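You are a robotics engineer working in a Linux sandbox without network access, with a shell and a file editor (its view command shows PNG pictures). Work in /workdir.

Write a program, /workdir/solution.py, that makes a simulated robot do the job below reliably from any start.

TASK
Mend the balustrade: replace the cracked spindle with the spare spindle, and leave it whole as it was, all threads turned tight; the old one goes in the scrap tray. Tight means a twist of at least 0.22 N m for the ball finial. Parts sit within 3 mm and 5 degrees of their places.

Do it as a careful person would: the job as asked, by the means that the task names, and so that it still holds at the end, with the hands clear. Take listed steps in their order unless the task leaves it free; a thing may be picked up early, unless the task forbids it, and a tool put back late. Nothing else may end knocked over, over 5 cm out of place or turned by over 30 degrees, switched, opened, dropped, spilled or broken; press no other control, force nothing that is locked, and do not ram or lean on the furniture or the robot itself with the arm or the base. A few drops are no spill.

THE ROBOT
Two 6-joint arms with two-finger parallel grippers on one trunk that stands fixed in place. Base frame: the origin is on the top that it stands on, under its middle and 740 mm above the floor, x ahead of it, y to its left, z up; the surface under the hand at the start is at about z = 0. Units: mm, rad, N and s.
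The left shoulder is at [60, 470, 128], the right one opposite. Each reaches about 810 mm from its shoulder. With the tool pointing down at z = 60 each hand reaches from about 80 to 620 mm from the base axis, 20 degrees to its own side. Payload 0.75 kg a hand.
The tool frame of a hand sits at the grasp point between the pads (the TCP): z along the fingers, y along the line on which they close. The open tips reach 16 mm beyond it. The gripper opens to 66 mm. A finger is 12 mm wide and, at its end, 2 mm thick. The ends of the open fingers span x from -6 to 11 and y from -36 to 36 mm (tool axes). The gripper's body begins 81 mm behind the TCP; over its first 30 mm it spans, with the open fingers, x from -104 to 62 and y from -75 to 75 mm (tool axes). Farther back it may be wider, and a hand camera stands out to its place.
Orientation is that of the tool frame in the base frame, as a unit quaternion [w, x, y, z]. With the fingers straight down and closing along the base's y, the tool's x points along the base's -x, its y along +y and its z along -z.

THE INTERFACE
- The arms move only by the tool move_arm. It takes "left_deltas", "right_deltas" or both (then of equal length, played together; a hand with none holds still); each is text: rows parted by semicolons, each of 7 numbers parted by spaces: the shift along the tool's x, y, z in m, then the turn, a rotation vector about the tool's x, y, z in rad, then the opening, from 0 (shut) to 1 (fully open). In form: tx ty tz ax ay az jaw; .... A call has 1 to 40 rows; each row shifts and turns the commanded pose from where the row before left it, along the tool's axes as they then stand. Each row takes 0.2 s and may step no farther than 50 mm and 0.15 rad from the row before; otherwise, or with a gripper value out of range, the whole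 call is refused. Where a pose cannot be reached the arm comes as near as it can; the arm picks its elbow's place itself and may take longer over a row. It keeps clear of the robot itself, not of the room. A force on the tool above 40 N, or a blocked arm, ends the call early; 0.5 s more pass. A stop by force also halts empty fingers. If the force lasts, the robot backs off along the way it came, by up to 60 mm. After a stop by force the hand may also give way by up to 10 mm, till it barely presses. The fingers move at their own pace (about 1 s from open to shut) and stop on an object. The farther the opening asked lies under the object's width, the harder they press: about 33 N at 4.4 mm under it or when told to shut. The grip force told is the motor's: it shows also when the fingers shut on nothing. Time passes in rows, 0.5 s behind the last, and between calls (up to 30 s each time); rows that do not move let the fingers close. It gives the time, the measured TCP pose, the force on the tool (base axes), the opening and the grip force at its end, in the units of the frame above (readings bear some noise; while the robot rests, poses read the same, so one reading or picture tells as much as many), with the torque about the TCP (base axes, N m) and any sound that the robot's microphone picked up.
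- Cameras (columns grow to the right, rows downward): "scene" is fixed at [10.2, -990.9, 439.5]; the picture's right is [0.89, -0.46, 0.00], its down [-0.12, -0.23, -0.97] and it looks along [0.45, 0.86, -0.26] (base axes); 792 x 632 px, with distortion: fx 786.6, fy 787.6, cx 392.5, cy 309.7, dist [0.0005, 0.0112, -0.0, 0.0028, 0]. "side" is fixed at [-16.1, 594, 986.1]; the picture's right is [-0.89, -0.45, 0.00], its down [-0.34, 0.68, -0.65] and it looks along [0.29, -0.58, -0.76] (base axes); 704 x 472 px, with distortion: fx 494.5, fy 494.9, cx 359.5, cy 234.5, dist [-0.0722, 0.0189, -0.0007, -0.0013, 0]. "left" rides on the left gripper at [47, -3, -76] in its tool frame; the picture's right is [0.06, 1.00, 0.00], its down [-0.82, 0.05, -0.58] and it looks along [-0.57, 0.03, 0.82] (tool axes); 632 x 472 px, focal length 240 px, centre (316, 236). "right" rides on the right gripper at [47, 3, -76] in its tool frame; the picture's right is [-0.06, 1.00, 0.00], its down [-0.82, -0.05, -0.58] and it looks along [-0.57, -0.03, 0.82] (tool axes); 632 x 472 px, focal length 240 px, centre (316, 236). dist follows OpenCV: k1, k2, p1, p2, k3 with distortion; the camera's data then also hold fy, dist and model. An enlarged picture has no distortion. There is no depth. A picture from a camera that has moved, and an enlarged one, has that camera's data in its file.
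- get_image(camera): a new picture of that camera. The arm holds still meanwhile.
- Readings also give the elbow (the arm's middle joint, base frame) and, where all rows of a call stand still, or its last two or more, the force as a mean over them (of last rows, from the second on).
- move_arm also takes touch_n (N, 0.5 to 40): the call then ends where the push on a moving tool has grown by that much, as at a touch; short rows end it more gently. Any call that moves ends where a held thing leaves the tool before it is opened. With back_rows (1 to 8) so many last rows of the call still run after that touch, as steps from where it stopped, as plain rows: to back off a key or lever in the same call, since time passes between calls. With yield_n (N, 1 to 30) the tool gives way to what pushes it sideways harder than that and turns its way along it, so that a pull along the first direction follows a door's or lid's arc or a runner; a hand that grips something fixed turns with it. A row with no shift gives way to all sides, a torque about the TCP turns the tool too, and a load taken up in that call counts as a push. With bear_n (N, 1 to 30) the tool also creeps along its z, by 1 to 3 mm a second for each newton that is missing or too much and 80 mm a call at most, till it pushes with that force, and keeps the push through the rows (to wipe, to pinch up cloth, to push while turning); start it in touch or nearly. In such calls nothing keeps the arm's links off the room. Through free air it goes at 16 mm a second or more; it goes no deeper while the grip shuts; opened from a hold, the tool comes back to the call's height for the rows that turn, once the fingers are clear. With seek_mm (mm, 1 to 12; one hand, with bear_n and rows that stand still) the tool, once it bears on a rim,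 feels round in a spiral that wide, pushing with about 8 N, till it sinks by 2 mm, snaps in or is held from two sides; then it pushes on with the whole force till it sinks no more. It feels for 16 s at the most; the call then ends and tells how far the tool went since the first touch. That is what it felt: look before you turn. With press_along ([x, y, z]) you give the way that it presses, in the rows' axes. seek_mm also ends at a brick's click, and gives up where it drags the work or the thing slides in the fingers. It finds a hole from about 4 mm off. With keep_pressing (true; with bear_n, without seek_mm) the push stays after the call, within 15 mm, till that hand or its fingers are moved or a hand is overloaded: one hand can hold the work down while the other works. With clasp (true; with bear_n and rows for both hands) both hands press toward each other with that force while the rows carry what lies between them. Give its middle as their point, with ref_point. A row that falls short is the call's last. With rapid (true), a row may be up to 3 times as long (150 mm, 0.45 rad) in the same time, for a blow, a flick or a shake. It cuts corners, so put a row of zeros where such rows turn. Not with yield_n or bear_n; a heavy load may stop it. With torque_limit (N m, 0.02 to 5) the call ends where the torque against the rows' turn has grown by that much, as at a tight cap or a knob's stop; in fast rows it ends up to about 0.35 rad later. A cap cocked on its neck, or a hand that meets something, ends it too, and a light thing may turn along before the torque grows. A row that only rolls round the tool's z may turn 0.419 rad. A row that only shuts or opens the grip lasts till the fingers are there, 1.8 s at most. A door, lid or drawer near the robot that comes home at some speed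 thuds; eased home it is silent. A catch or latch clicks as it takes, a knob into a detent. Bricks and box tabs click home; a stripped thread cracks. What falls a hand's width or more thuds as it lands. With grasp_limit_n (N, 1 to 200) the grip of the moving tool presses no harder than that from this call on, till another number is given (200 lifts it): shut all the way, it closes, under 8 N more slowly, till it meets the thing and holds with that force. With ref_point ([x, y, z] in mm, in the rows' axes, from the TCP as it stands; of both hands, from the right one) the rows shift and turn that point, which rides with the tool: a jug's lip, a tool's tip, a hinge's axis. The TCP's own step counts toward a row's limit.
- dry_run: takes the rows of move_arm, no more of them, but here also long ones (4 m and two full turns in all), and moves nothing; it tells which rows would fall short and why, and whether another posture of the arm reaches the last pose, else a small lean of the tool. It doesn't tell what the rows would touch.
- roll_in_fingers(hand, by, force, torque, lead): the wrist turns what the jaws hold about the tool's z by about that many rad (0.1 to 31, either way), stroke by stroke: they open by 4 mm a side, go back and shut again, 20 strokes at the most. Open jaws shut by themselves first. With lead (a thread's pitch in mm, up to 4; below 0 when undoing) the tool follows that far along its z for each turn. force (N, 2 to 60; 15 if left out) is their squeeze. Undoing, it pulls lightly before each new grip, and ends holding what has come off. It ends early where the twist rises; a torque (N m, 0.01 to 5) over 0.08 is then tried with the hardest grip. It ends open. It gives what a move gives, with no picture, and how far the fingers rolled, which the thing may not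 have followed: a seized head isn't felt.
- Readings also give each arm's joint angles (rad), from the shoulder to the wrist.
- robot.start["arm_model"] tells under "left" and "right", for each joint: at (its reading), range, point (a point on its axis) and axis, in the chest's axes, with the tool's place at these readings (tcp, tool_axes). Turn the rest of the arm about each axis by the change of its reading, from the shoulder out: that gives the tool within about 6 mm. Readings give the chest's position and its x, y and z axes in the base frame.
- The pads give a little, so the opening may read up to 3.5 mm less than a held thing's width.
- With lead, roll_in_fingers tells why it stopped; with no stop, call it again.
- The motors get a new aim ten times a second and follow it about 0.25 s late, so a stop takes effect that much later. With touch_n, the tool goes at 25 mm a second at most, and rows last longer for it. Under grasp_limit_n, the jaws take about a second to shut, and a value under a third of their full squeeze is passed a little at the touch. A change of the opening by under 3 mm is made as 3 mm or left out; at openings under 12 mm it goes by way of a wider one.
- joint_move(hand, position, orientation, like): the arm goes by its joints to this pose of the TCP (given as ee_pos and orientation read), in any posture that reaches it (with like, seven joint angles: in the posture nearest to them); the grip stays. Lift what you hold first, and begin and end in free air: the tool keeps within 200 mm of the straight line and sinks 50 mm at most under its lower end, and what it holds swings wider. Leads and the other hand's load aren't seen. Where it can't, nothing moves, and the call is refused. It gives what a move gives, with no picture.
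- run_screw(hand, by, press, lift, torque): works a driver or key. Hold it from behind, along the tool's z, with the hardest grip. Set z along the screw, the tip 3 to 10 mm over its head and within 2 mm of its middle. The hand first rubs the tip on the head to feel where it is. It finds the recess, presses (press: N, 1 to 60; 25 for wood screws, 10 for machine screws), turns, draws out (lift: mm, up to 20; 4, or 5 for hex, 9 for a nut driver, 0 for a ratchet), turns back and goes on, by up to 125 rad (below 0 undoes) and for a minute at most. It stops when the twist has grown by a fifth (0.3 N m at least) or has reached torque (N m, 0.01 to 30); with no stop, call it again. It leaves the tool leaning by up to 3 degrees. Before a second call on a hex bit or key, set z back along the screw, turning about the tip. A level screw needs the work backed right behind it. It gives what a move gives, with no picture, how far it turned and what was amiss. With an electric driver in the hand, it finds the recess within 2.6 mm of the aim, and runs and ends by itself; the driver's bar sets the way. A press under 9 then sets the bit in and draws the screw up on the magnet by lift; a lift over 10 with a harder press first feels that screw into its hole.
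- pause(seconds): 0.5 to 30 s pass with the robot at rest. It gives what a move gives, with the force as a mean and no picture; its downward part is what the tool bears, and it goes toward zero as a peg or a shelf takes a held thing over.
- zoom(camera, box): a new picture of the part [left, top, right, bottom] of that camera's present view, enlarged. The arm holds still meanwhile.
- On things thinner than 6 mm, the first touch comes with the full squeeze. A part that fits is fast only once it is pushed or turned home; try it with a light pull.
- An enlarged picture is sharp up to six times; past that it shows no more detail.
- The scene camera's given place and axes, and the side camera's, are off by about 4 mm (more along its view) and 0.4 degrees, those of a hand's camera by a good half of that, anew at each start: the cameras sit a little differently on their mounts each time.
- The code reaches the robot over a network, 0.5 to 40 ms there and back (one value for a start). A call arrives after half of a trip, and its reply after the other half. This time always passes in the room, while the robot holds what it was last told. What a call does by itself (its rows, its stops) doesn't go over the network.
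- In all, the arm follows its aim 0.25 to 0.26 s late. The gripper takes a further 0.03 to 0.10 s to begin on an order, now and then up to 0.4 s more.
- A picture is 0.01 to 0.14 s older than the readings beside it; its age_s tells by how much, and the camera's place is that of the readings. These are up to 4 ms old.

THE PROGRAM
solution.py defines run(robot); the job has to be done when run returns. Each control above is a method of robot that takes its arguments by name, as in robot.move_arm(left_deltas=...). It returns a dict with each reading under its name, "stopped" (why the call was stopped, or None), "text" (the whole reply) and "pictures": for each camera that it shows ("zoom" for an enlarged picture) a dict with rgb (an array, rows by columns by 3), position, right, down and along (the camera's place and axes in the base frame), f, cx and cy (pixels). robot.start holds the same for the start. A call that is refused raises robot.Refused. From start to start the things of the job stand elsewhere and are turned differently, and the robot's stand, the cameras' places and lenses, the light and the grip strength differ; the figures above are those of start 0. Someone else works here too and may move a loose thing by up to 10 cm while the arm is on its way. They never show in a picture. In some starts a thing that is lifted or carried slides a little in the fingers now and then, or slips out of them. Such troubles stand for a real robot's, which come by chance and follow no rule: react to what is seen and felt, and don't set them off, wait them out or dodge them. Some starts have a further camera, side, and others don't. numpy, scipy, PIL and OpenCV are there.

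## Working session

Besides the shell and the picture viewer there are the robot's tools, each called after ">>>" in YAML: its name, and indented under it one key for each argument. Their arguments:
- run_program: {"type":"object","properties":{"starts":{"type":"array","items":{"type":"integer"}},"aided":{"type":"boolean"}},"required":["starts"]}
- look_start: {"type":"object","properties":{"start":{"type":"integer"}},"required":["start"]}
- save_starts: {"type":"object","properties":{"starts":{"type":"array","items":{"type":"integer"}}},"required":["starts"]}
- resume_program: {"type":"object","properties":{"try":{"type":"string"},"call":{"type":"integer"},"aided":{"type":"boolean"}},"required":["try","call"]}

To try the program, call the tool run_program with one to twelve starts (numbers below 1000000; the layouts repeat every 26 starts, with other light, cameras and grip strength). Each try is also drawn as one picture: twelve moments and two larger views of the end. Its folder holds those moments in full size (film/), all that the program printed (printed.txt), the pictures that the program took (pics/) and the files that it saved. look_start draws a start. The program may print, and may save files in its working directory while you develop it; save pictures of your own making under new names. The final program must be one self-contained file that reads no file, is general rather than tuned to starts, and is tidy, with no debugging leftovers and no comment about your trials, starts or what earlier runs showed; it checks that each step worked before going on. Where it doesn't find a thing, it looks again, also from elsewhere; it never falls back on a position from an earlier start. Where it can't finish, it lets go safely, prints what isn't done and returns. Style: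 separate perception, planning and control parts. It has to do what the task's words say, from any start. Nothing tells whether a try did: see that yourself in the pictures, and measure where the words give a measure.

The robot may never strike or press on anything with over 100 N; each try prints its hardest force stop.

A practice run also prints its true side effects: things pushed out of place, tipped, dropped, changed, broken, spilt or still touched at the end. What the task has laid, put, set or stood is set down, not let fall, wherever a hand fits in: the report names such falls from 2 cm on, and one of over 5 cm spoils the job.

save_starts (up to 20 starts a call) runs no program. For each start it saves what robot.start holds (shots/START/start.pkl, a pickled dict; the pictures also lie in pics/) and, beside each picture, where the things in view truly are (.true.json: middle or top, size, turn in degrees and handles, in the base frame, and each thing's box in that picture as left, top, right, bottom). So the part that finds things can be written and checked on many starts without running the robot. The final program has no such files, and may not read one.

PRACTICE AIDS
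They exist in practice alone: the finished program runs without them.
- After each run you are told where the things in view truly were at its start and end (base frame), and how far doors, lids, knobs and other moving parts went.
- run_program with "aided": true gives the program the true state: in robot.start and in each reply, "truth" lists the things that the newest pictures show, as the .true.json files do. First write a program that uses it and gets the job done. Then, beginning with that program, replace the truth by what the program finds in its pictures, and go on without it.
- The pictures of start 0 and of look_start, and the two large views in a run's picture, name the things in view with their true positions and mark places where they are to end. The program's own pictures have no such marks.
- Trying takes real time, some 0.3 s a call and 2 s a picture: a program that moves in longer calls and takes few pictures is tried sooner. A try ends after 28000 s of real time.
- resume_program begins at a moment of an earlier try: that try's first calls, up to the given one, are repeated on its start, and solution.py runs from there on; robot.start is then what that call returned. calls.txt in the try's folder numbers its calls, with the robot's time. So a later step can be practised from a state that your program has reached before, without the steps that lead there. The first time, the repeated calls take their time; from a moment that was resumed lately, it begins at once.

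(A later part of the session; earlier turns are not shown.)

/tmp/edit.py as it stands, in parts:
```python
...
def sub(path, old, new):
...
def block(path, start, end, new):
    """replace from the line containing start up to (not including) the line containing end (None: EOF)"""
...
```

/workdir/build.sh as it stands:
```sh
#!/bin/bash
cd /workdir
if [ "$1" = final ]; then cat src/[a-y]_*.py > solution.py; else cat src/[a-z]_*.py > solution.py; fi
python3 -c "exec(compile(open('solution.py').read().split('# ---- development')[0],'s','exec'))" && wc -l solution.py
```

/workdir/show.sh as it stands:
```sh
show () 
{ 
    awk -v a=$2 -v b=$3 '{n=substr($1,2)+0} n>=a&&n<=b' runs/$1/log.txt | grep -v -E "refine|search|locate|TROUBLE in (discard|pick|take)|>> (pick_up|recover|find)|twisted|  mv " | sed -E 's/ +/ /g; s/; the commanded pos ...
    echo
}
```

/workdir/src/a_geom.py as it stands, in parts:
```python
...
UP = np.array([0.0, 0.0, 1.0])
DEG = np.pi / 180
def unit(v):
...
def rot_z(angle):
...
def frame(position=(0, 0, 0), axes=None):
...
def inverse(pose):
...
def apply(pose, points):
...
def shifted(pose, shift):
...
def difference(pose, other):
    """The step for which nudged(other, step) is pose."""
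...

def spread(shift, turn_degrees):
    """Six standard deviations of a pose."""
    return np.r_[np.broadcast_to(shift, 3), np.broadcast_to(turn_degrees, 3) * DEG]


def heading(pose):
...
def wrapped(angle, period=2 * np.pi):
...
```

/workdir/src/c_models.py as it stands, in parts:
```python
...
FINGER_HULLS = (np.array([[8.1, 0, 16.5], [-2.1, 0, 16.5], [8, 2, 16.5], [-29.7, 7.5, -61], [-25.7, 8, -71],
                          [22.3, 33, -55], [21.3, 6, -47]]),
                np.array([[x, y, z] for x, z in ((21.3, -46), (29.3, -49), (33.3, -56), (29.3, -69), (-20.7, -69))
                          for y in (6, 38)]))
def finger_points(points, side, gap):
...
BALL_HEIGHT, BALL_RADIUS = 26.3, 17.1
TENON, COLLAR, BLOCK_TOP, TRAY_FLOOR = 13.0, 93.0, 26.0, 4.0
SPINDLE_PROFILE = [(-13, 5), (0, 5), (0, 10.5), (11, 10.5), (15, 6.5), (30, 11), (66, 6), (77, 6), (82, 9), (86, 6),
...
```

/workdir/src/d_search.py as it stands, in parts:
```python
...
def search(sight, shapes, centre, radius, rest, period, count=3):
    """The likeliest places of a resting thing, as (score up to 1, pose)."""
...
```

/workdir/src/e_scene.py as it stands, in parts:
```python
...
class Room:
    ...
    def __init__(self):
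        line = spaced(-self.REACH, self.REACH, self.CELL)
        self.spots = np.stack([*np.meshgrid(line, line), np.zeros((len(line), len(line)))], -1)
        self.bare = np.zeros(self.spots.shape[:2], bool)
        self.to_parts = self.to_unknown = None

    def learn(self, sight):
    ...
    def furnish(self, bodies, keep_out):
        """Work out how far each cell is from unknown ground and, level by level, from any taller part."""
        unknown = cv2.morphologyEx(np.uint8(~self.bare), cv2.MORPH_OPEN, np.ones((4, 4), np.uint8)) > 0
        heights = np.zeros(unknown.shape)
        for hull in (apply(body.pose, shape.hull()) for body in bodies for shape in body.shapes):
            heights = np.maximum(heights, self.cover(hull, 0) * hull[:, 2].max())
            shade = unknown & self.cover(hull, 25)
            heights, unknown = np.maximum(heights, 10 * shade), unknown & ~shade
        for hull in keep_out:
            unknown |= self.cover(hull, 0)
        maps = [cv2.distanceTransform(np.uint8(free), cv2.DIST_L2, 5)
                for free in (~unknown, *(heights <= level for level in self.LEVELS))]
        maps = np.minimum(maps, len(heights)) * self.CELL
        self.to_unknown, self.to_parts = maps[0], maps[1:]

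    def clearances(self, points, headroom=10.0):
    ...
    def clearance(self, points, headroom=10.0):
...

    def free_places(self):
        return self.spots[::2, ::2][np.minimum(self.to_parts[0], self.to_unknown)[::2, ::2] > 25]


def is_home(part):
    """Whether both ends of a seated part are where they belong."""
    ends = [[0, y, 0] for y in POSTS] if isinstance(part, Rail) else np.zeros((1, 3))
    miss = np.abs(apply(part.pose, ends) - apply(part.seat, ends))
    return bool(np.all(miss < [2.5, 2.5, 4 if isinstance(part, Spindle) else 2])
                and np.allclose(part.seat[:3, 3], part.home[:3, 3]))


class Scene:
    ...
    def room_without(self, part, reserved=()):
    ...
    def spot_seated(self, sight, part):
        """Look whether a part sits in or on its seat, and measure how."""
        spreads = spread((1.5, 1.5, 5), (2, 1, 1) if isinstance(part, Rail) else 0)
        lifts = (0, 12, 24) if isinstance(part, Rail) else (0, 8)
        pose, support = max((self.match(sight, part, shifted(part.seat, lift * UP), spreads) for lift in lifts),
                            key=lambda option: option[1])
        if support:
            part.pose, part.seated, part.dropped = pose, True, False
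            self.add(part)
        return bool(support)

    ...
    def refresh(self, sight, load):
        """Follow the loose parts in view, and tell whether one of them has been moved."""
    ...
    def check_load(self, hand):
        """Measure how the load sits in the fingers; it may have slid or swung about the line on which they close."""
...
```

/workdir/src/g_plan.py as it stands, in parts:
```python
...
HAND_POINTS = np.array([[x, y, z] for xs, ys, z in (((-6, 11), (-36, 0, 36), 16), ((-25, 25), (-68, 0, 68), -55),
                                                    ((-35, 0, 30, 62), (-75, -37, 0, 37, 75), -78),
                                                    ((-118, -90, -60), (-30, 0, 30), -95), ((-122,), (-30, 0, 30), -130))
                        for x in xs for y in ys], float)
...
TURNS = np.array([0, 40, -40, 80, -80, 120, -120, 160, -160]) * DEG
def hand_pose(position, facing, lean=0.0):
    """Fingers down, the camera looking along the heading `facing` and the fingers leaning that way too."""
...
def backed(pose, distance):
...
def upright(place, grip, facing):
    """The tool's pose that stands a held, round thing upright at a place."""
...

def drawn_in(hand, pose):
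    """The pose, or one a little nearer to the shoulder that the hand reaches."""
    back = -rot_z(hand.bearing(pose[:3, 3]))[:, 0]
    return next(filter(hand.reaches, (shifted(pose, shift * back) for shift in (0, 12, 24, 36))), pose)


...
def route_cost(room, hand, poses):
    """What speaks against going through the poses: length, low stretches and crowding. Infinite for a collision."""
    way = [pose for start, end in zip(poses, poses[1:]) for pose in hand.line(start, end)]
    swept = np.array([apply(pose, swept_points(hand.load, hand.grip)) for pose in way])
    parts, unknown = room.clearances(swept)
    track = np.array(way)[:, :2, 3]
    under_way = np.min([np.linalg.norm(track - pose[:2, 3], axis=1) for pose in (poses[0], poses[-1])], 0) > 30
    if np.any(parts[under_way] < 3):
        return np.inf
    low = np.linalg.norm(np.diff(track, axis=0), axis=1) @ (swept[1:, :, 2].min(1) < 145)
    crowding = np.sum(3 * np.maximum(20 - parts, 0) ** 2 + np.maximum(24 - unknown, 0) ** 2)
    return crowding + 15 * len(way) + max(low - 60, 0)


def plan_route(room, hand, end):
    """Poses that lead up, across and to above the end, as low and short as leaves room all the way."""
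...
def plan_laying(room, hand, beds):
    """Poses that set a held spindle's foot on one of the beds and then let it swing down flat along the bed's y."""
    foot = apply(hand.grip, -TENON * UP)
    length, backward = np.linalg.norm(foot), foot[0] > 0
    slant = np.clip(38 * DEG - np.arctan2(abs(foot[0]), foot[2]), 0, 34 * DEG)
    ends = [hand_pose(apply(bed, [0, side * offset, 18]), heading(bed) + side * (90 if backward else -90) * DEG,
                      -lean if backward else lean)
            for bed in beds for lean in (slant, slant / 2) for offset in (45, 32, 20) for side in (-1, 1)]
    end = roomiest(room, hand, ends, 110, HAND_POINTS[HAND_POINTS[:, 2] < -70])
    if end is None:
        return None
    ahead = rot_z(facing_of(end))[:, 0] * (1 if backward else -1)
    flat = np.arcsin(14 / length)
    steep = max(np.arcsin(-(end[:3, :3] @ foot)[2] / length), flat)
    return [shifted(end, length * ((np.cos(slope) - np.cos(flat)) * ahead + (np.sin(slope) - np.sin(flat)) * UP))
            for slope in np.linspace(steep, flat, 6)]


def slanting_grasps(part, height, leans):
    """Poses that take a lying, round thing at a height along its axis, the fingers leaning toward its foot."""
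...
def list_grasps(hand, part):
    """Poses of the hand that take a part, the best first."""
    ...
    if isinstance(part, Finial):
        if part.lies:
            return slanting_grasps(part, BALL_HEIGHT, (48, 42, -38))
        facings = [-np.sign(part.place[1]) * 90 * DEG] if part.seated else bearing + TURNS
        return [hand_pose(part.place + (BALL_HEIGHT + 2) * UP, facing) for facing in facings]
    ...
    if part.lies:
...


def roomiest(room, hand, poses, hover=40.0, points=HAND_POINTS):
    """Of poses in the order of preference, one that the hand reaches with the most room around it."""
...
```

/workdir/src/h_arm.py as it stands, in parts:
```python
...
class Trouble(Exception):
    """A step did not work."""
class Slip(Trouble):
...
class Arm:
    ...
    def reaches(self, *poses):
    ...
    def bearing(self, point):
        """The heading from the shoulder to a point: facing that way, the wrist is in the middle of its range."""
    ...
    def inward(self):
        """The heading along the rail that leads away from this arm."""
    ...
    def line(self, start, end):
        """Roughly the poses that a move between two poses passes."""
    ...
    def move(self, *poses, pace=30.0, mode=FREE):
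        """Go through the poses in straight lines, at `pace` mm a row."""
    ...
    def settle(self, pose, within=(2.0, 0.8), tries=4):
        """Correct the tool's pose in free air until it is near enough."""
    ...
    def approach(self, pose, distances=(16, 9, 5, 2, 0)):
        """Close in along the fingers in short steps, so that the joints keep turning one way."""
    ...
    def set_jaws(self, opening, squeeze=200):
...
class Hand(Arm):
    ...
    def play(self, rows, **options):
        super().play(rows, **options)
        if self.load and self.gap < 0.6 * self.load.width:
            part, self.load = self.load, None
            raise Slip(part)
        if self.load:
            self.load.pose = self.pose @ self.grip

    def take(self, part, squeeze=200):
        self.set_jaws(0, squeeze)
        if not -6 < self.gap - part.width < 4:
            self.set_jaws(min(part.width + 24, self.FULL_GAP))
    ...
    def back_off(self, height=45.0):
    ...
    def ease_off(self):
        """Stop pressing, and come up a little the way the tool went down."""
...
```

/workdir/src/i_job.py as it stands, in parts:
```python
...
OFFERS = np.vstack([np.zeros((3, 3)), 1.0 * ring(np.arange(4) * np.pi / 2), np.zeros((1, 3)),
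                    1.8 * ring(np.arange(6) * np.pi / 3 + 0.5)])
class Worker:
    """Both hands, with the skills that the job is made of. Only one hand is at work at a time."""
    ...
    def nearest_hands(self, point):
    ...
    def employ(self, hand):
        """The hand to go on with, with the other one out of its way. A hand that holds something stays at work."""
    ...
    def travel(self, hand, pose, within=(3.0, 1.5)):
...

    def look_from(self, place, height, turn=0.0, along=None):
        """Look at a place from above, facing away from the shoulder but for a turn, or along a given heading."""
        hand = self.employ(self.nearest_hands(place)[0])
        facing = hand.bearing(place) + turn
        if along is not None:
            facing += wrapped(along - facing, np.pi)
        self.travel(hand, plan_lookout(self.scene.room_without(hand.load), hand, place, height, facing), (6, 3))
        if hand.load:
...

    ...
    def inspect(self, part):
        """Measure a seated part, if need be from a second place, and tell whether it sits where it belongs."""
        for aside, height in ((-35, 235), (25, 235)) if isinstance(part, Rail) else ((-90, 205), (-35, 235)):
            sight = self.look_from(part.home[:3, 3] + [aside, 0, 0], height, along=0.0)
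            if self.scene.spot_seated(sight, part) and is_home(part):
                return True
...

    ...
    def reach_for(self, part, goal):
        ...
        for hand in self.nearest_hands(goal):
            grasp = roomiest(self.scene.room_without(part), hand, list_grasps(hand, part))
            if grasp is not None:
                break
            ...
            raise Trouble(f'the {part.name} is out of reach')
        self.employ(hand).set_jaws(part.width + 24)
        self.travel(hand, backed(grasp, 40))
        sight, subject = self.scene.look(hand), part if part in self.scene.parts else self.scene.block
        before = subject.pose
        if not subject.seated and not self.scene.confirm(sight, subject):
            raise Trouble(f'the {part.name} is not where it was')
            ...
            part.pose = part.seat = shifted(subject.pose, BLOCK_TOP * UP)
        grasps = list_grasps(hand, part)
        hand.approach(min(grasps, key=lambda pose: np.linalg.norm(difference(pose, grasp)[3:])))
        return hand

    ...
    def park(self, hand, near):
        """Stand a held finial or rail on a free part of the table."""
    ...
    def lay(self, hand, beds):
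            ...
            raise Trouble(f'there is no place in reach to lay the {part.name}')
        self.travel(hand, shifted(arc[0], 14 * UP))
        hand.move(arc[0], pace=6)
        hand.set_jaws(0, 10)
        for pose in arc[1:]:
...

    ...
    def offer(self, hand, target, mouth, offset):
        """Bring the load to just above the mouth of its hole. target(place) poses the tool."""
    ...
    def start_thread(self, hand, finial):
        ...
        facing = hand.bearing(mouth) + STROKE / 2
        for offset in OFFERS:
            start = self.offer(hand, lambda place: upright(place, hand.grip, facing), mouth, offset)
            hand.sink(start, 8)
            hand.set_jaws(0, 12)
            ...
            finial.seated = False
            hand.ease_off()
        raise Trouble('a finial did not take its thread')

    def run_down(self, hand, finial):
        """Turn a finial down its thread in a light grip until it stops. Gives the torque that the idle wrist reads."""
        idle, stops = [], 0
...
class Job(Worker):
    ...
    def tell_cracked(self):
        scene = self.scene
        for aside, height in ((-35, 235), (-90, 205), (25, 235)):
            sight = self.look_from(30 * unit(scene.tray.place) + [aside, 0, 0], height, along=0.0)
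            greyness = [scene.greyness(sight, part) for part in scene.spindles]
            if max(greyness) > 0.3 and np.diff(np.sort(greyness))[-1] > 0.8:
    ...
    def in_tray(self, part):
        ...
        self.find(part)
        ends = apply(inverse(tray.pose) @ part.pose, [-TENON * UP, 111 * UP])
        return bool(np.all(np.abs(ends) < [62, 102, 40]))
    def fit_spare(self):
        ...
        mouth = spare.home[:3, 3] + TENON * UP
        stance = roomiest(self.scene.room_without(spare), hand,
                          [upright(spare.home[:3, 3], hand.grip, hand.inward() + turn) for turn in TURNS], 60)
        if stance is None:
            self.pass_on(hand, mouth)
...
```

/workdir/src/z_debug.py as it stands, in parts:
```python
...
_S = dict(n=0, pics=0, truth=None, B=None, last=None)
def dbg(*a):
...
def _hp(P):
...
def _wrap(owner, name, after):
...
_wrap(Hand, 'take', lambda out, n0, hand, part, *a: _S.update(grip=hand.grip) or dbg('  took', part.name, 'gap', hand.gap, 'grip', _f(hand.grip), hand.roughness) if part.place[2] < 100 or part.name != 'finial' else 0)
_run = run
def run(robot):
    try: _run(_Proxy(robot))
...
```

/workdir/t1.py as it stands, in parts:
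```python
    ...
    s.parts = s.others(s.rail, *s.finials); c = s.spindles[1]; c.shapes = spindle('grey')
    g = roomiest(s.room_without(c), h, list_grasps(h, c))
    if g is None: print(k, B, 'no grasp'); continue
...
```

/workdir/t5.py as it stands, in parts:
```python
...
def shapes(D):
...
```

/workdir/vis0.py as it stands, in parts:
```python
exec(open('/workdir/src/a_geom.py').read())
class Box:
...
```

```bash
cd /workdir && cp -r src bak/src_ctx5_start && sed -n 1,150p src/b_edges.py
```

```text
# ======================================================================================
# Perception: fitting outlines of known solids to the edges in a picture
# ======================================================================================


class Box:
    """A box along the axes of its body."""

    def __init__(self, centre, size, stuff, trusted=True):
        self.centre, self.half = np.array(centre, float), np.array(size, float) / 2
        self.stuff, self.trusted = stuff, trusted

    def hull(self):
        signs = np.array([[a, b, c] for a in (-1, 1) for b in (-1, 1) for c in (-1, 1)])
        return self.centre + signs * self.half

    def hit(self, eye, rays):
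        rays = np.where(np.abs(rays) < 1e-9, 1e-9, rays)
        a, b = (self.centre - self.half - eye) / rays, (self.centre + self.half - eye) / rays
        near, far = np.minimum(a, b).max(1), np.maximum(a, b).min(1)
        return np.where((near < far) & (near > 0), near, np.inf)

    def outline(self, eye, step):
        """Points on the silhouette seen from the eye, with their outward normals."""
        points, normals = [np.zeros((0, 3))], [np.zeros((0, 3))]
        offset = eye - self.centre
        for k in range(3):
            i, j = (k + 1) % 3, (k + 2) % 3
            for a, b in ((-1, -1), (-1, 1), (1, -1), (1, 1)):
                if (a * offset[i] > self.half[i]) == (b * offset[j] > self.half[j]):
                    continue
                out = np.zeros(3)
                out[i], out[j] = a, b
                along = np.outer(spaced(step - self.half[k], self.half[k] - step, step), np.eye(3)[k])
                points.append(self.centre + out * self.half + along)
                normal = unit(np.cross(np.eye(3)[k], offset - out * self.half))
                normals.append(np.tile(normal * np.sign(normal @ out), (len(along), 1)))
        return np.vstack(points), np.vstack(normals)


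class Ball:
    def __init__(self, centre, radius, stuff, trusted=True):
        self.centre, self.radius = np.array(centre, float), radius
        self.stuff, self.trusted = stuff, trusted

    def hull(self):
        around = ring(np.linspace(0, 2 * np.pi, 12, endpoint=False))
        return self.centre + self.radius * np.vstack(
            [around * np.cos(a) + UP * np.sin(a) for a in np.linspace(-1.5, 1.5, 7)])

    def hit(self, eye, rays):
        middle = rays @ (self.centre - eye)
        square = self.radius ** 2 - np.sum((self.centre - eye) ** 2) + middle ** 2
        return np.where((square > 0) & (middle > 0), middle - np.sqrt(np.abs(square)), np.inf)

    def outline(self, eye, step):
        offset = eye - self.centre
        share = min(self.radius / np.linalg.norm(offset), 0.99)
        around = ring(spaced(0, 2 * np.pi, step / self.radius)) @ turning(UP, offset).T
        normals = share * unit(offset) + np.sqrt(1 - share ** 2) * around
        return self.centre + self.radius * normals, normals


class Lathe:
    """A solid turned about an upright axis of its body; the profile lists (height, radius)."""

    def __init__(self, centre, profile, stuff, trusted=True):
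        self.centre = np.array(centre, float)
        self.profile = np.array([(profile[0][0], 0), *profile, (profile[-1][0], 0)], float)
        self.stuff, self.trusted = stuff, trusted

    def hull(self):
        around = ring(np.linspace(0, 2 * np.pi, 12, endpoint=False))
        return self.centre + np.vstack([around * r + UP * z for z, r in self.profile[1:-1]])

    def hit(self, eye, rays):
        eye = eye - self.centre
        nearest = np.full(len(rays), np.inf)
        level = np.maximum(np.sum(rays[:, :2] ** 2, 1), 1e-12)
        miss = (rays[:, 0] * eye[1] - rays[:, 1] * eye[0]) ** 2 / level
        close = miss < self.profile[:, 1].max() ** 2
        rays, found = rays[close], nearest[close]
        with np.errstate(divide='ignore', invalid='ignore'):
            for (z0, r0), (z1, r1) in zip(self.profile, self.profile[1:]):
                if z0 == z1:
                    t = (z0 - eye[2]) / rays[:, 2]
                    r = np.linalg.norm(eye[:2] + t[:, None] * rays[:, :2], axis=1)
                    found = np.where((t > 0) & (t < found) & ((r - r0) * (r - r1) <= 0), t, found)
                    continue
                slope = (r1 - r0) / (z1 - z0)
                r = r0 + slope * (eye[2] - z0)
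                a = level[close] - (slope * rays[:, 2]) ** 2
                b = rays[:, :2] @ eye[:2] - r * slope * rays[:, 2]
                root = np.sqrt(b * b - a * (eye[:2] @ eye[:2] - r * r))
                for t in ((-b - root) / a, (-b + root) / a):
                    z = eye[2] + t * rays[:, 2]
                    found = np.where((t > 0) & (t < found) & (z >= z0) & (z <= z1), t, found)
        nearest[close] = found
        return nearest

    def outline(self, eye, step):
        eye = eye - self.centre
        run = np.diff(self.profile, axis=0)
        faces = unit(np.c_[run[:, 0], -run[:, 1]])
        away, bearing = max(np.hypot(*eye[:2]), 1e-6), np.arctan2(eye[1], eye[0])
        points, normals = [np.zeros((0, 3))], [np.zeros((0, 3))]
        for k, (z, r) in enumerate(self.profile[:-1]):
            out, up = faces[k]
            cosine = (r - up * (eye[2] - z) / out) / away if out > 1e-6 else 2
            if abs(cosine) < 1:
                zr = self.profile[k] + np.outer(spaced(0, 1, step / np.linalg.norm(run[k])), run[k])
                for radial in ring(bearing + np.array([-1, 1]) * np.arccos(cosine)):
                    points.append(np.outer(zr[:, 1], radial) + np.outer(zr[:, 0], UP))
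                    normals.append(np.tile(out * radial + up * UP, (len(zr), 1)))
            if k and faces[k - 1, 0] * up - faces[k - 1, 1] * out > 0:
                radial = ring(spaced(0, 2 * np.pi, step / r))
                rim = r * radial + z * UP
                sides = [face[0] * radial + face[1] * UP for face in faces[k - 1:k + 1]]
                facing = [np.sum(side * (eye - rim), 1) for side in sides]
                normal = unit(sides[0] * np.abs(facing[1])[:, None] + sides[1] * np.abs(facing[0])[:, None])
                points.append(rim[facing[0] * facing[1] < 0])
                normals.append(normal[facing[0] * facing[1] < 0])
        return self.centre + np.vstack(points), np.vstack(normals)


class Hole:
    """The mouth of an upright bore, seen from above."""
    stuff = 'hole'

    def __init__(self, centre, radius, trusted=True):
        self.centre, self.radius, self.trusted = np.array(centre, float), radius, trusted

    def hull(self):
        return self.centre + self.radius * ring(np.linspace(0, 2 * np.pi, 12, endpoint=False))

    def hit(self, eye, rays):
        t = (self.centre[2] + 0.05 - eye[2]) / np.minimum(rays[:, 2], -1e-9)
        inside = np.linalg.norm(eye[:2] + t[:, None] * rays[:, :2] - self.centre[:2], axis=1) < self.radius
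        return np.where(inside & (t > 0), t, np.inf)

    def outline(self, eye, step):
        radial = ring(spaced(0, 2 * np.pi, 0.7 * step / self.radius))
        points = self.centre + self.radius * radial
        normals = unit(np.cross(np.cross(UP, radial), eye - points))
        return points, normals * np.sign(np.sum(normals * radial, 1))[:, None]


def ring(angles):
    return np.c_[np.cos(angles), np.sin(angles), np.zeros(len(angles))]
```

```bash
cd /workdir && cat > /tmp/e1.py <<'EOF'
exec(open('/workdir/edit.py').read())
# 1 look_from(back)
sub('i_job.py', '''    def look_from(self, place, height, turn=0.0, along=None):
        """Look at a place from above, facing away from the shoulder but for a turn, or along a given heading."""
        hand = self.employ(self.nearest_hands(place)[0])
        facing = hand.bearing(place) + turn
        if along is not None:
            facing += wrapped(along - facing, np.pi)
''', '''    def look_from(self, place, height, turn=0.0, along=None, back=0.0):
        """Look at a place from above and some way back.

        The hand faces away from its shoulder but for the turn, or either way along a given heading."""
        hand = self.employ(self.nearest_hands(place)[0])
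        facing = hand.bearing(place) + turn
        if along is not None:
            facing += wrapped(along - facing, np.pi)
        place = place - back * rot_z(facing)[:, 0]
''')
sub('i_job.py', '''        for aside, height in ((-35, 235), (25, 235)) if isinstance(part, Rail) else ((-90, 205), (-35, 235)):
            sight = self.look_from(part.home[:3, 3] + [aside, 0, 0], height, along=0.0)
''', '''        for back, height in ((35, 235), (-25, 235)) if isinstance(part, Rail) else ((90, 205), (35, 235)):
            sight = self.look_from(part.home[:3, 3], height, along=0.0, back=back)
''')
sub('i_job.py', '''        for aside, height in ((-35, 235), (-90, 205), (25, 235)):
            sight = self.look_from(30 * unit(scene.tray.place) + [aside, 0, 0], height, along=0.0)
''', '''        for back, height in ((35, 235), (90, 205), (-25, 235)):
            sight = self.look_from(30 * unit(scene.tray.place), height, along=0.0, back=back)
''')
sub('e_scene.py', '''    return bool(np.all(miss < [2.5, 2.5, 4 if isinstance(part, Spindle) else 2])
                and np.allclose(part.seat[:3, 3], part.home[:3, 3]))
''', '''    return bool(np.all(miss < [2.5, 2.5, {Rail: 2, Finial: 3, Spindle: 4}[type(part)]])
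                and np.allclose(part.seat[:3, 3], part.home[:3, 3]))
''')
sub('e_scene.py', '''        spreads = spread((1.5, 1.5, 5), (2, 1, 1) if isinstance(part, Rail) else 0)
''', '''        play = 0.6 if isinstance(part, Finial) else 1.5
        spreads = spread((play, play, 5), (2, 1, 1) if isinstance(part, Rail) else 0)
''')
# 2 slip place
sub('h_arm.py', '''        if self.load and self.gap < 0.6 * self.load.width:
            part, self.load = self.load, None
            raise Slip(part)
        if self.load:
            self.load.pose = self.pose @ self.grip
''', '''        if self.load:
            self.load.pose = self.pose @ self.grip
        if self.load and self.gap < 0.6 * self.load.width:
            part, self.load = self.load, None
            raise Slip(part)
''')
# 3 finger room
sub('e_scene.py', '''        self.to_parts = self.to_unknown = None
''', '''        self.bodies = self.to_parts = self.to_unknown = None
''')
sub('e_scene.py', '''        self.to_unknown, self.to_parts = maps[0], maps[1:]
''', '''        self.bodies, self.to_unknown, self.to_parts = bodies, maps[0], maps[1:]
''')
sub('e_scene.py', '''    def free_places(self):
''', '''    def brushing(self, points, margin=4.0):
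        """By how much in all the points come within a margin of the boxes that bound the parts' shapes."""
        total = 0.0
        for body in self.bodies:
            local = apply(inverse(body.pose), points)
            for hull in (shape.hull() for shape in body.shapes):
                outside = np.linalg.norm(local - np.clip(local, hull.min(0), hull.max(0)), axis=1)
                total += np.maximum(margin - outside, 0).sum()
        return total

    def free_places(self):
''')
sub('g_plan.py', '''def drawn_in(hand, pose):
''', '''def finger_ribs(gap):
    """Points closely spaced over both fingers, in the tool's frame."""
    ribs = np.vstack([np.linspace(a, b, 24) for hull in FINGER_HULLS for k, a in enumerate(hull) for b in hull[:k]])
    return np.vstack([finger_points(ribs, side, gap) for side in (-1, 1)])


def drawn_in(hand, pose):
''')
sub('g_plan.py', '''    if part.lies:
        return slanting_grasps(part, COLLAR, (-32, 45, -25, 35) if sound else (-15, 15, -1, 0, 30, 45))
''', '''    if part.lies and sound:
        return slanting_grasps(part, COLLAR, (-32, 45, -25, 35))
    if part.lies:
        return [pose for height in (COLLAR, BELLY) for pose in slanting_grasps(part, height, (-15, 15, -1, 0, 30))]
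''')
sub('c_models.py', 'TENON, COLLAR, BLOCK_TOP, TRAY_FLOOR = 13.0, 93.0, 26.0, 4.0', 'TENON, BELLY, COLLAR, HEAD = 13.0, 30.0, 93.0, 111.0\nBLOCK_TOP, TRAY_FLOOR = 26.0, 4.0')
sub('i_job.py', '111 * UP', 'HEAD * UP')
sub('g_plan.py', '''    ends = [hand_pose(apply(bed, [0, side * offset, 18]), heading(bed) + side * (90 if backward else -90) * DEG,
                      -lean if backward else lean)
            for bed in beds for lean in (slant, slant / 2) for offset in (45, 32, 20) for side in (-1, 1)]
''', '''    offsets = length - (TENON + HEAD) / 2 - np.array([0, 12, 24])
    ends = [hand_pose(apply(bed, [0, side * offset, 18]), heading(bed) + side * (90 if backward else -90) * DEG,
                      -lean if backward else lean)
            for bed in beds for lean in (slant, slant / 2) for offset in offsets for side in (-1, 1)]
''')
block('g_plan.py', 'def roomiest(', None, '') if False else None
s = open('/workdir/src/g_plan.py').read()
s = s[:s.index('def roomiest(')] + '''def reachable(hand, poses, hover=40.0):
    return [pose for pose in poses if hand.reaches(pose, backed(pose, 40), shifted(pose, hover * UP))]


def roomiest(room, poses, points=HAND_POINTS):
    """Of poses in the order of preference, the one with the most room around it."""
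    scores = [min(room.clearance(apply(pose, points), 4), 35) - 8 * k / len(poses) for k, pose in enumerate(poses)]
    return poses[int(np.argmax(scores))] if poses else None


def plan_grasp(room, hand, part):
    """The best grasp in the hand's reach, or None, and the opening for it: narrower where the fingers lack room."""
    grasps = reachable(hand, list_grasps(hand, part))
    for gap in (part.width + 24, part.width + 13):
        costs = [room.brushing(apply(pose, finger_ribs(gap))) for pose in grasps]
        if min(costs, default=0) == 0:
            break
    return roomiest(room, [pose for pose, cost in zip(grasps, costs) if cost <= 1.2 * min(costs)]), gap
'''
open('/workdir/src/g_plan.py', 'w').write(s)
sub('g_plan.py', 'roomiest(room, hand, ends, 110, HAND_POINTS[HAND_POINTS[:, 2] < -70])', 'roomiest(room, reachable(hand, ends, 110), HAND_POINTS[HAND_POINTS[:, 2] < -70])')
sub('i_job.py', '''        stance = roomiest(self.scene.room_without(spare), hand,
                          [upright(spare.home[:3, 3], hand.grip, hand.inward() + turn) for turn in TURNS], 60)
''', '''        stances = [upright(spare.home[:3, 3], hand.grip, hand.inward() + turn) for turn in TURNS]
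        stance = roomiest(self.scene.room_without(spare), reachable(hand, stances, 60))
''')
sub('i_job.py', '''            grasp = roomiest(self.scene.room_without(part), hand, list_grasps(hand, part))
''', '''            grasp, gap = plan_grasp(self.scene.room_without(part), hand, part)
''')
sub('i_job.py', '''        self.employ(hand).set_jaws(part.width + 24)
''', '''        self.employ(hand).set_jaws(gap)
''')
sub('i_job.py', '''        before = subject.pose
''', '')
sub('i_job.py', '''        grasps = list_grasps(hand, part)
        hand.approach(min(grasps, key=lambda pose: np.linalg.norm(difference(pose, grasp)[3:])))
''', '''        hand.approach(min(list_grasps(hand, part), key=lambda pose: apart(pose, grasp)))
''')
sub('a_geom.py', '''def spread(shift''', '''def apart(pose, other):
    """How unlike two poses are, a degree counting as much as a millimetre."""
    return np.linalg.norm(difference(pose, other) / spread(1, 1))


def spread(shift''')
# 4 lower routes
sub('g_plan.py', '''    low = np.linalg.norm(np.diff(track, axis=0), axis=1) @ (swept[1:, :, 2].min(1) < 145)
''', '''    is_low = (swept[1:, :len(HAND_POINTS), 2].min(1) < 145) | (swept[1:, :, 2].min(1) < 60)
    low = np.linalg.norm(np.diff(track, axis=0), axis=1) @ is_low
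''')
# 5 look before laying
sub('i_job.py', '''        self.travel(hand, shifted(arc[0], 14 * UP))
        hand.move(arc[0], pace=6)
''', '''        self.travel(hand, shifted(arc[0], 55 * UP), (6, 3))
        if self.scene.refresh(self.scene.check_load(hand), part):
            raise Trouble(f'the place for the {part.name} has changed')
        hand.move(shifted(arc[0], 14 * UP), pace=15)
        hand.settle(shifted(arc[0], 14 * UP), (3, 1.5))
        hand.move(arc[0], pace=6)
''')
# 6 re-pick the finial
sub('i_job.py', '''        for offset in OFFERS:
            start = self.offer(hand, lambda place: upright(place, hand.grip, facing), mouth, offset)
''', '''        for offset in OFFERS[:8]:
            start = self.offer(hand, lambda place: upright(place, hand.grip, facing), mouth, offset)
''')
sub('i_job.py', '''            hand.ease_off()
        raise Trouble('a finial did not take its thread')
''', '''            hand.ease_off()
        hand.back_off(15)
        self.park(hand, finial.place)
        raise Trouble('a finial did not take its thread')
''')
EOF
python3 /tmp/e1.py && ./build.sh && python3 undefined.py && sed -i 's/g = roomiest(s.room_without(c), h, list_grasps(h, c))/g, gap = plan_grasp(s.room_without(c), h, c); print(gap, end=" ")/' t1.py && python3 t1.py | cut -c1-200 | head -12
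```

```text
2092 solution.py
undefined {}
unused []
long [824, 903, 1059, 1210, 1368]
43.0 0 [ 285. -100.] [ -0.6 -27.4 118.6] face -69 tilt 26 [-60 -27 155] [-60 -27 195] [-60 345 215] [  0 345 215] 555 [  0.  392.6  22. ] face 90 tilt 13 1.0 s
43.0 1 [ 235. -100.] [ -0.4 -27.6 118.7] face -74 tilt 22 [ 51  -5 155] [ 47   6 195] [ 60 345 215] [  0 345 215] 525 [  0.  392.7  22. ] face 90 tilt 17 1.0 s
43.0 2 [ 285. -100.] [ -0.6 -27.4 118.6] face -69 tilt 26 [-60 -27 155] [-60 -27 195] [-60 345 215] [  0 345 215] 555 [  0.  392.6  22. ] face 90 tilt 13 1.0 s
43.0 3 [285.   0.] [ -0.4 -28.1 118.9] face -66 tilt 14 [  0 -28 175] [-60 -28 175] [-60 345 215] [  0 345 215] 555 [  0.  392.9  22. ] face 90 tilt 25 1.1 s
43.0 4 [285. -50.] [ -0.4 -28.1 118.9] face -68 tilt 14 [-60 -28 155] [-60 -28 175] [-60 345 215] [  0 345 215] 555 [  0.  392.9  22. ] face 90 tilt 25 1.0 s
43.0 5 [ 235. -100.] [ -0.4 -27.6 118.7] face -74 tilt 22 [ 51  -5 155] [ 47   6 195] [ 60 345 215] [  0 345 215] 525 [  0.  392.7  22. ] face 90 tilt 17 1.0 s
43.0 6 [235. -50.] [ -0.3 -28.1 118.9] face -72 tilt 14 [  0 -28 175] [ 55 -17 175] [ 60 345 215] [  0 345 215] 540 [  0.  368.9  22. ] face 90 tilt 12 1.0 s
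43.0 7 [ 285. -100.] [ -0.6 -27.4 118.6] face -69 tilt 26 [-60 -27 155] [-60 -27 195] [-60 345 215] [  0 345 215] 555 [  0.  392.6  22. ] face 90 tilt 13 1.0 s
43.0 8 [ 235. -100.] [ -0.4 -27.6 118.7] face -74 tilt 22 [ 51  -5 155] [ 47   6 195] [ 60 345 215] [  0 345 215] 525 [  0.  392.7  22. ] face 90 tilt 17 1.0 s
43.0 9 [285. -50.] [ -0.4 -28.1 118.9] face -68 tilt 14 [-60 -28 155] [-60 -28 175] [-60 345 215] [  0 345 215] 555 [  0.  392.9  22. ] face 90 tilt 25 1.0 s
43.0 10 [285. -50.] [ -0.4 -28.1 118.9] face -68 tilt 14 [-60 -28 155] [-60 -28 175] [-60 345 215] [  0 345 215] 555 [  0.  392.9  22. ] face 90 tilt 25 1.1 s
43.0 11 [285. -50.] [ -0.4 -28.1 118.9] face -68 tilt 14 [-60 -28 155] [-60 -28 175] [-60 345 215] [  0 345 215] 555 [  0.  392.9  22. ] face 90 tilt 25 1.1 s
```

```bash
cd /workdir && python3 - <<'EOF'
exec(open('/workdir/edit.py').read())
sub('z_debug.py', '''_run = run
''', '''import os, re
_m = re.search(r'start(\\d+)', os.getcwd()); _START = int(_m[1]) if _m else -1
# starts 1000..1999: the hundreds give the injected drop, for practising recovery
_INJECT = {0: ('finial', 'take_off', 'risen'), 1: ('finial', 'take_off', 'half'), 2: ('finial', 'fit_finial', 'above'),
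           3: ('spare', 'fit_spare', 'risen'), 4: ('spare', 'fit_spare', 'half'), 5: ('spare', 'fit_spare', 'above'),
           6: ('rail', 'take_off', 'half'), 7: ('rail', 'fit_rail', 'near'), 8: ('cracked', 'discard', 'early'),
           9: ('finial', 'fit_finial', 'near')}.get(_START // 100 - 10)
def _drop(hand, when):
    if _INJECT and not _S.get('done') and hand.load and _INJECT == (hand.load.name.split()[0], _S.get('step'), when):
        _S['done'] = True; dbg('INJECT drop', _INJECT, _hp(hand.pose))
        hand.robot.move_arm(**{hand.side + '_deltas': '; '.join(['0 0 0 0 0 0 0.8'] * 4)}); hand.set_jaws(0)
for _n in ('take_off', 'fit_finial', 'fit_spare', 'fit_rail', 'discard'):
    def _mk(fn, _n):
        def w(*a): _S['step'] = _n; return fn(*a)
        return w
    setattr(Job, _n, _mk(getattr(Job, _n), _n))
_wrap(Hand, 'rise', lambda out, n0, hand, h: _drop(hand, 'risen'))
_wrap(Worker, 'offer', lambda out, n0, job, hand, *a: _drop(hand, 'above'))
_travel = Worker.travel
def _t(job, hand, pose, *a):
    if _INJECT and not _S.get('done') and hand.load and _INJECT[:2] == (hand.load.name.split()[0], _S.get('step')) and _INJECT[2] in ('half', 'near', 'early'):
        route = plan_route(job.scene.room_without(hand.load), hand, pose)
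        way = [p for a_, b in zip([hand.pose, *route], [*route, pose]) for p in hand.line(a_, b)]
        k = int(len(way) * {'half': 0.5, 'near': 0.8, 'early': 0.1}[_INJECT[2]])
        hand.move(*way[:k + 1], pace=22); _drop(hand, _INJECT[2])
    return _travel(job, hand, pose, *a)
Worker.travel = _t
_run = run
''')
EOF
./build.sh; ls runs | tail -3; grep -c . runs/016_start49/log.txt
```

```text
2119 solution.py
016_start49
016_start50
016_start51
717
```

>>> run_program:
  starts: [1040,1145,1250,1355,1460]
  aided: true

```text
start 1040: the program ran to its end; ended at 1140 s after 635 calls; force stops 9, the hardest at 67 N; side effects: none; picture: runs/017_start1040/film.png
truly, at the start (base frame, mm): spindle middle [285.0, -13.0, 71.0], turned -90.0 degrees; spindle middle [285.0, -71.0, 71.0], turned -90.0 degrees; spare spindle middle [375.0, -353.0, 75.0], turned -71.0 degrees; spindle middle [285.0, -187.0, 71.0], turned -90.0 degrees; top rail middle [285.0, -100.0, 130.0], turned -90.0 degrees; ball finial middle [285.0, 45.0, 159.0], turned -90.0 degrees; ball finial middle [285.0, -245.0, 159.0], turned -90.0 degrees; cracked spindle middle [285.0, -129.0, 71.0], turned -90.0 degrees; gallery scrap top [285.0, 245.0, 4.0], turned -90.0 degrees; drilled block middle [375.0, -353.0, 13.0], turned -71.0 degrees; scrap tray middle [285.0, 245.0, 18.0], turned -90.0 degrees; leaflet middle [616.0, -407.0, 133.0], turned -102.0 degrees
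truly, at the end (base frame, mm): spindle middle [285.0, -13.0, 71.0], turned -90.0 degrees; spindle middle [285.0, -71.0, 71.0], turned -90.0 degrees; spare spindle middle [285.0, -129.0, 71.0], turned -3.0 degrees; spindle middle [285.0, -187.0, 71.0], turned -90.0 degrees; top rail middle [285.0, -100.0, 130.0], turned -90.0 degrees; ball finial middle [211.0, 4.0, 17.0], turned 115.0 degrees; ball finial middle [285.0, -245.0, 160.0], turned 67.0 degrees; cracked spindle middle [284.0, 253.0, 14.0], turned -2.0 degrees; gallery scrap top [285.0, 245.0, 4.0], turned -90.0 degrees; drilled block middle [373.0, -354.0, 13.0], turned -71.0 degrees; scrap tray middle [285.0, 245.0, 18.0], turned -90.0 degrees; leaflet middle [616.0, -407.0, 133.0], turned -102.0 degrees
Not done: unscrew a finial, as the left arm was stopped: stopped in row 4 (left hand): the force on the tool passed its limit at 48 N (the readings are from after the stop); the commanded pose is now the measured one.
Not done: screw a finial on tight, as the left arm was stopped: stopped in row 4 (left hand): the force on the tool passed its limit at 63 N (the readings are from after the stop); the commanded pose is now the measured one.

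start 1145: the program ran to its end; ended at 1477 s after 878 calls; force stops 0; side effects: none; picture: runs/017_start1145/film.png
truly, at the start (base frame, mm): spindle middle [235.0, -13.0, 71.0], turned -90.0 degrees; spindle middle [235.0, -71.0, 71.0], turned -90.0 degrees; spare spindle middle [266.0, -418.0, 75.0], turned -51.0 degrees; spindle middle [235.0, -187.0, 71.0], turned -90.0 degrees; top rail middle [235.0, -100.0, 130.0], turned -90.0 degrees; ball finial middle [235.0, 45.0, 159.0], turned -90.0 degrees; ball finial middle [235.0, -245.0, 159.0], turned -90.0 degrees; cracked spindle middle [235.0, -129.0, 71.0], turned -90.0 degrees; gallery scrap top [235.0, 245.0, 4.0], turned -90.0 degrees; drilled block middle [266.0, -418.0, 13.0], turned -51.0 degrees; scrap tray middle [235.0, 245.0, 18.0], turned -90.0 degrees; leaflet middle [599.0, -423.0, 133.0], turned -94.0 degrees
truly, at the end (base frame, mm): spindle middle [235.0, -13.0, 71.0], turned -90.0 degrees; spindle middle [235.0, -71.0, 71.0], turned -90.0 degrees; spare spindle middle [235.0, -129.0, 71.0], turned 22.0 degrees; spindle middle [235.0, -187.0, 71.0], turned -90.0 degrees; top rail middle [235.0, -100.0, 130.0], turned -90.0 degrees; ball finial middle [3.0, -73.0, 17.0], turned -63.0 degrees; ball finial middle [235.0, -245.0, 160.0], turned 86.0 degrees; cracked spindle middle [235.0, 252.0, 14.0], turned -3.0 degrees; gallery scrap top [236.0, 244.0, 4.0], turned -90.0 degrees; drilled block middle [265.0, -419.0, 13.0], turned -51.0 degrees; scrap tray middle [236.0, 244.0, 18.0], turned -90.0 degrees; leaflet middle [599.0, -423.0, 133.0], turned -94.0 degrees
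Not done: unscrew a finial, as the fingers did not close on the finial.
Not done: screw a finial on tight, as the fingers did not close on the finial.

start 1250: the program ran to its end; ended at 1234 s after 697 calls; force stops 0; side effects: none; picture: runs/017_start1250/film.png
truly, at the start (base frame, mm): spindle middle [285.0, -13.0, 71.0], turned -90.0 degrees; spindle middle [285.0, -71.0, 71.0], turned -90.0 degrees; spare spindle middle [321.0, -404.0, 75.0], turned -120.0 degrees; spindle middle [285.0, -187.0, 71.0], turned -90.0 degrees; top rail middle [285.0, -100.0, 130.0], turned -90.0 degrees; ball finial middle [285.0, 45.0, 159.0], turned -90.0 degrees; ball finial middle [285.0, -245.0, 159.0], turned -90.0 degrees; cracked spindle middle [285.0, -129.0, 71.0], turned -90.0 degrees; gallery scrap top [285.0, 245.0, 4.0], turned -90.0 degrees; drilled block middle [321.0, -404.0, 13.0], turned -120.0 degrees; leaflet middle [527.0, -413.0, 133.0], turned -87.0 degrees; scrap tray middle [285.0, 245.0, 18.0], turned -90.0 degrees
truly, at the end (base frame, mm): spindle middle [285.0, -13.0, 71.0], turned -90.0 degrees; spindle middle [285.0, -71.0, 71.0], turned -90.0 degrees; spare spindle middle [284.0, -129.0, 71.0], turned -45.0 degrees; spindle middle [285.0, -187.0, 71.0], turned -90.0 degrees; top rail middle [284.0, -99.0, 130.0], turned -90.0 degrees; ball finial middle [285.0, 45.0, 159.0], turned 52.0 degrees; ball finial middle [285.0, -245.0, 159.0], turned -175.0 degrees; cracked spindle middle [293.0, 252.0, 14.0], turned -4.0 degrees; drilled block middle [321.0, -404.0, 13.0], turned -120.0 degrees; scrap tray middle [292.0, 246.0, 18.0], turned -91.0 degrees; leaflet middle [527.0, -413.0, 133.0], turned -87.0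 degrees

start 1355: the program ran to its end; ended at 1294 s after 730 calls; force stops 0; side effects: none; picture: runs/017_start1355/film.png
truly, at the start (base frame, mm): spindle middle [285.0, 87.0, 71.0], turned -90.0 degrees; spindle middle [285.0, 29.0, 71.0], turned -90.0 degrees; spare spindle middle [348.0, -303.0, 75.0], turned -123.0 degrees; spindle middle [285.0, -87.0, 71.0], turned -90.0 degrees; top rail middle [285.0, 0.0, 130.0], turned -90.0 degrees; ball finial middle [285.0, 145.0, 159.0], turned -90.0 degrees; ball finial middle [285.0, -145.0, 159.0], turned -90.0 degrees; cracked spindle middle [285.0, -29.0, 71.0], turned -90.0 degrees; gallery scrap top [285.0, 345.0, 4.0], turned -90.0 degrees; drilled block middle [348.0, -303.0, 13.0], turned -123.0 degrees; scrap tray middle [285.0, 345.0, 18.0], turned -90.0 degrees
truly, at the end (base frame, mm): spindle middle [285.0, 87.0, 71.0], turned -90.0 degrees; spindle middle [285.0, 29.0, 71.0], turned -90.0 degrees; spare spindle middle [285.0, -29.0, 71.0], turned -97.0 degrees; spindle middle [285.0, -87.0, 71.0], turned -90.0 degrees; top rail middle [285.0, 0.0, 130.0], turned -90.0 degrees; ball finial middle [285.0, 145.0, 160.0], turned 97.0 degrees; ball finial middle [285.0, -145.0, 160.0], turned 141.0 degrees; cracked spindle middle [284.0, 351.0, 14.0], turned -3.0 degrees; gallery scrap top [285.0, 345.0, 4.0], turned -90.0 degrees; scrap tray middle [285.0, 345.0, 18.0], turned -90.0 degrees; drilled block middle [347.0, -303.0, 13.0], turned -124.0 degrees

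start 1460: the program ran to its end; ended at 2712 s after 1440 calls; force stops 0; side effects: none; picture: runs/017_start1460/film.png
truly, at the start (base frame, mm): spindle middle [285.0, 37.0, 71.0], turned -90.0 degrees; spindle middle [285.0, -21.0, 71.0], turned -90.0 degrees; spare spindle middle [374.0, -324.0, 75.0], turned -103.0 degrees; spindle middle [285.0, -137.0, 71.0], turned -90.0 degrees; top rail middle [285.0, -50.0, 130.0], turned -90.0 degrees; ball finial middle [285.0, 95.0, 159.0], turned -90.0 degrees; ball finial middle [285.0, -195.0, 159.0], turned -90.0 degrees; cracked spindle middle [285.0, -79.0, 71.0], turned -90.0 degrees; gallery scrap top [285.0, 295.0, 4.0], turned -90.0 degrees; drilled block middle [374.0, -324.0, 13.0], turned -103.0 degrees; scrap tray middle [285.0, 295.0, 18.0], turned -90.0 degrees
truly, at the end (base frame, mm): spindle middle [285.0, 37.0, 71.0], turned -90.0 degrees; spindle middle [285.0, -21.0, 71.0], turned -90.0 degrees; spare spindle middle [347.0, -169.0, 84.0], turned -77.0 degrees; spindle middle [285.0, -137.0, 71.0], turned -90.0 degrees; top rail middle [157.0, -68.0, 8.0], turned -90.0 degrees; ball finial middle [439.0, 134.0, 22.0], turned -15.0 degrees; ball finial middle [438.0, -197.0, 22.0], turned -13.0 degrees; cracked spindle middle [284.0, 302.0, 14.0], turned -3.0 degrees; gallery scrap top [285.0, 295.0, 4.0], turned -90.0 degrees; scrap tray middle [285.0, 295.0, 18.0], turned -90.0 degrees; drilled block middle [374.0, -324.0, 13.0], turned -103.0 degrees
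Not done: fit the spare spindle, as the spare spindle was not found.
Not done: the later steps, so the balustrade is not mended.
```

```bash
cd /workdir && . ./show.sh; grep -n INJECT runs/017_*/log.txt | cut -c1-170; n=$(grep INJECT runs/017_start1040/log.txt | sed -E 's/\[([0-9]+)\].*/\1/'); show 017_start1040 $n $((n+32)) 230
```

```text
runs/017_start1040/log.txt:89:[131] INJECT drop ('finial', 'take_off', 'risen') [ -0.7 144.8 207.6] face 67.0 tilt 0.7
runs/017_start1145/log.txt:94:[129] INJECT drop ('finial', 'take_off', 'half') [-74.3 202.8 192.8] face -7.2 tilt 0.7
runs/017_start1250/log.txt:338:[470] INJECT drop ('finial', 'fit_finial', 'above') [   0.5 -145.2  177.1] face 175.9 tilt 0.1
runs/017_start1355/log.txt:222:[344] INJECT drop ('spare', 'fit_spare', 'risen') [  63.1 -301.3  154. ] face 30.0 tilt 0.2
runs/017_start1460/log.txt:228:[349] INJECT drop ('spare', 'fit_spare', 'half') [  61.8 -116.6  187. ] face 66.3 tilt 1.6
[131] INJECT drop ('finial', 'take_off', 'risen') [ -0.7 144.8 207.6] face 67.0 tilt 0.7
[135] >> take_off finial
[135] route left [ -1 144 215] [ -1 144 230] -> [ -0.7 143.6 230. ] face -63.6 tilt 0.0 room 1500 99
[138] spot_seated finial False [ -0.7 143.2 181.7] rv[ -0.8 -0.6 -97. ] tilt 1 mid [ -0.7 143.6 203.3] spindle [ 0. 87. 71.] yaw -90.0 tilt 0
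[138] spot finial True [-93.2 94.2 15. ] rv[-73.3 45.7 -51.2] tilt 83 mid [-74. 103.8 17.7] ball finial [-74. 104. 17.] yaw 115.0 tilt 90
[138] >> reach_for finial
[139] route left [ -1 141 229] [-48 117 190] -> [-47.8 116.9 49.8] face 26.6 tilt 38.0 room 0 99
[141] CALL move_arm {'grasp_limit_n': 200} | stops so far: 1, the hardest at 59 N stopped in row 6 (left hand): the force on the tool passed its limit at 59 N (the readings are from after the stop) | F [-1.7, 1.0, 0.4] M [-0.07, -
[141] TROUBLE in reach_for the left arm was stopped: stopped in row 6 (left hand): the force on the tool passed its limit at 59 N (the readings are from after the stop)
[143] >> take_off finial
[143] route left [-52 112 173] [-74 104 230] -> [-74. 103.8 230. ] face -73.4 tilt 0.0 room 45 90
[148] spot_seated finial False [-93.2 94.2 15. ] rv[-73.3 45.7 -51.2] tilt 83 mid [-74. 103.8 17.7] ball finial [-74. 104. 17.] yaw 115.0 tilt 90
[148] spot finial True [-93.3 93.8 13.6] rv[-74.6 46.2 -50.6] tilt 84 mid [-74.1 103.5 15.8] ball finial [-74. 104. 17.] yaw 115.0 tilt 90
[148] >> reach_for finial
[149] route left [-75 105 233] [-48 117 148] -> [-48. 116.7 47.8] face 26.9 tilt 38.0 room 0 95
[152] CALL move_arm {'grasp_limit_n': 200} | stops so far: 2, the hardest at 67 N stopped in row 4 (left hand): the force on the tool passed its limit at 67 N (the readings are from after the stop) | F [-1.3, 2.8, -0.1] M [-0.07, 
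[152] TROUBLE in reach_for the left arm was stopped: stopped in row 4 (left hand): the force on the tool passed its limit at 67 N (the readings are from after the stop)
[154] >> take_off finial
[154] route left [-51 110 175] [-74 104 230] -> [-74.1 103.5 230. ] face -73.5 tilt 0.0 room 45 90
[157] spot_seated finial False [-93.3 93.8 13.6] rv[-74.6 46.2 -50.6] tilt 84 mid [-74.1 103.5 15.8] ball finial [-74. 104. 17.] yaw 115.0 tilt 90
[157] spot finial True [-94.2 94.6 14.9] rv[-76.8 48.1 -52.8] tilt 86 mid [-74.5 103.7 16.2] ball finial [-74. 104. 17.] yaw 115.0 tilt 90
[157] >> reach_for finial
[158] route left [-72 103 232] [-48 116 148] -> [-48. 115.9 48. ] face 24.7 tilt 38.0 room 0 95
[160] CALL move_arm {'grasp_limit_n': 200} | stops so far: 3, the hardest at 67 N stopped in row 4 (left hand): the force on the tool passed its limit at 57 N (the readings are from after the stop) | F [-1.6, 2.5, -1.2] M [-0.07, 
[160] TROUBLE in reach_for the left arm was stopped: stopped in row 4 (left hand): the force on the tool passed its limit at 57 N (the readings are from after the stop)
[162] >> take_off finial
[162] route left [-52 111 173] [-75 104 230] -> [-74.5 103.7 230. ] face -73.6 tilt 0.0 room 40 90
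```

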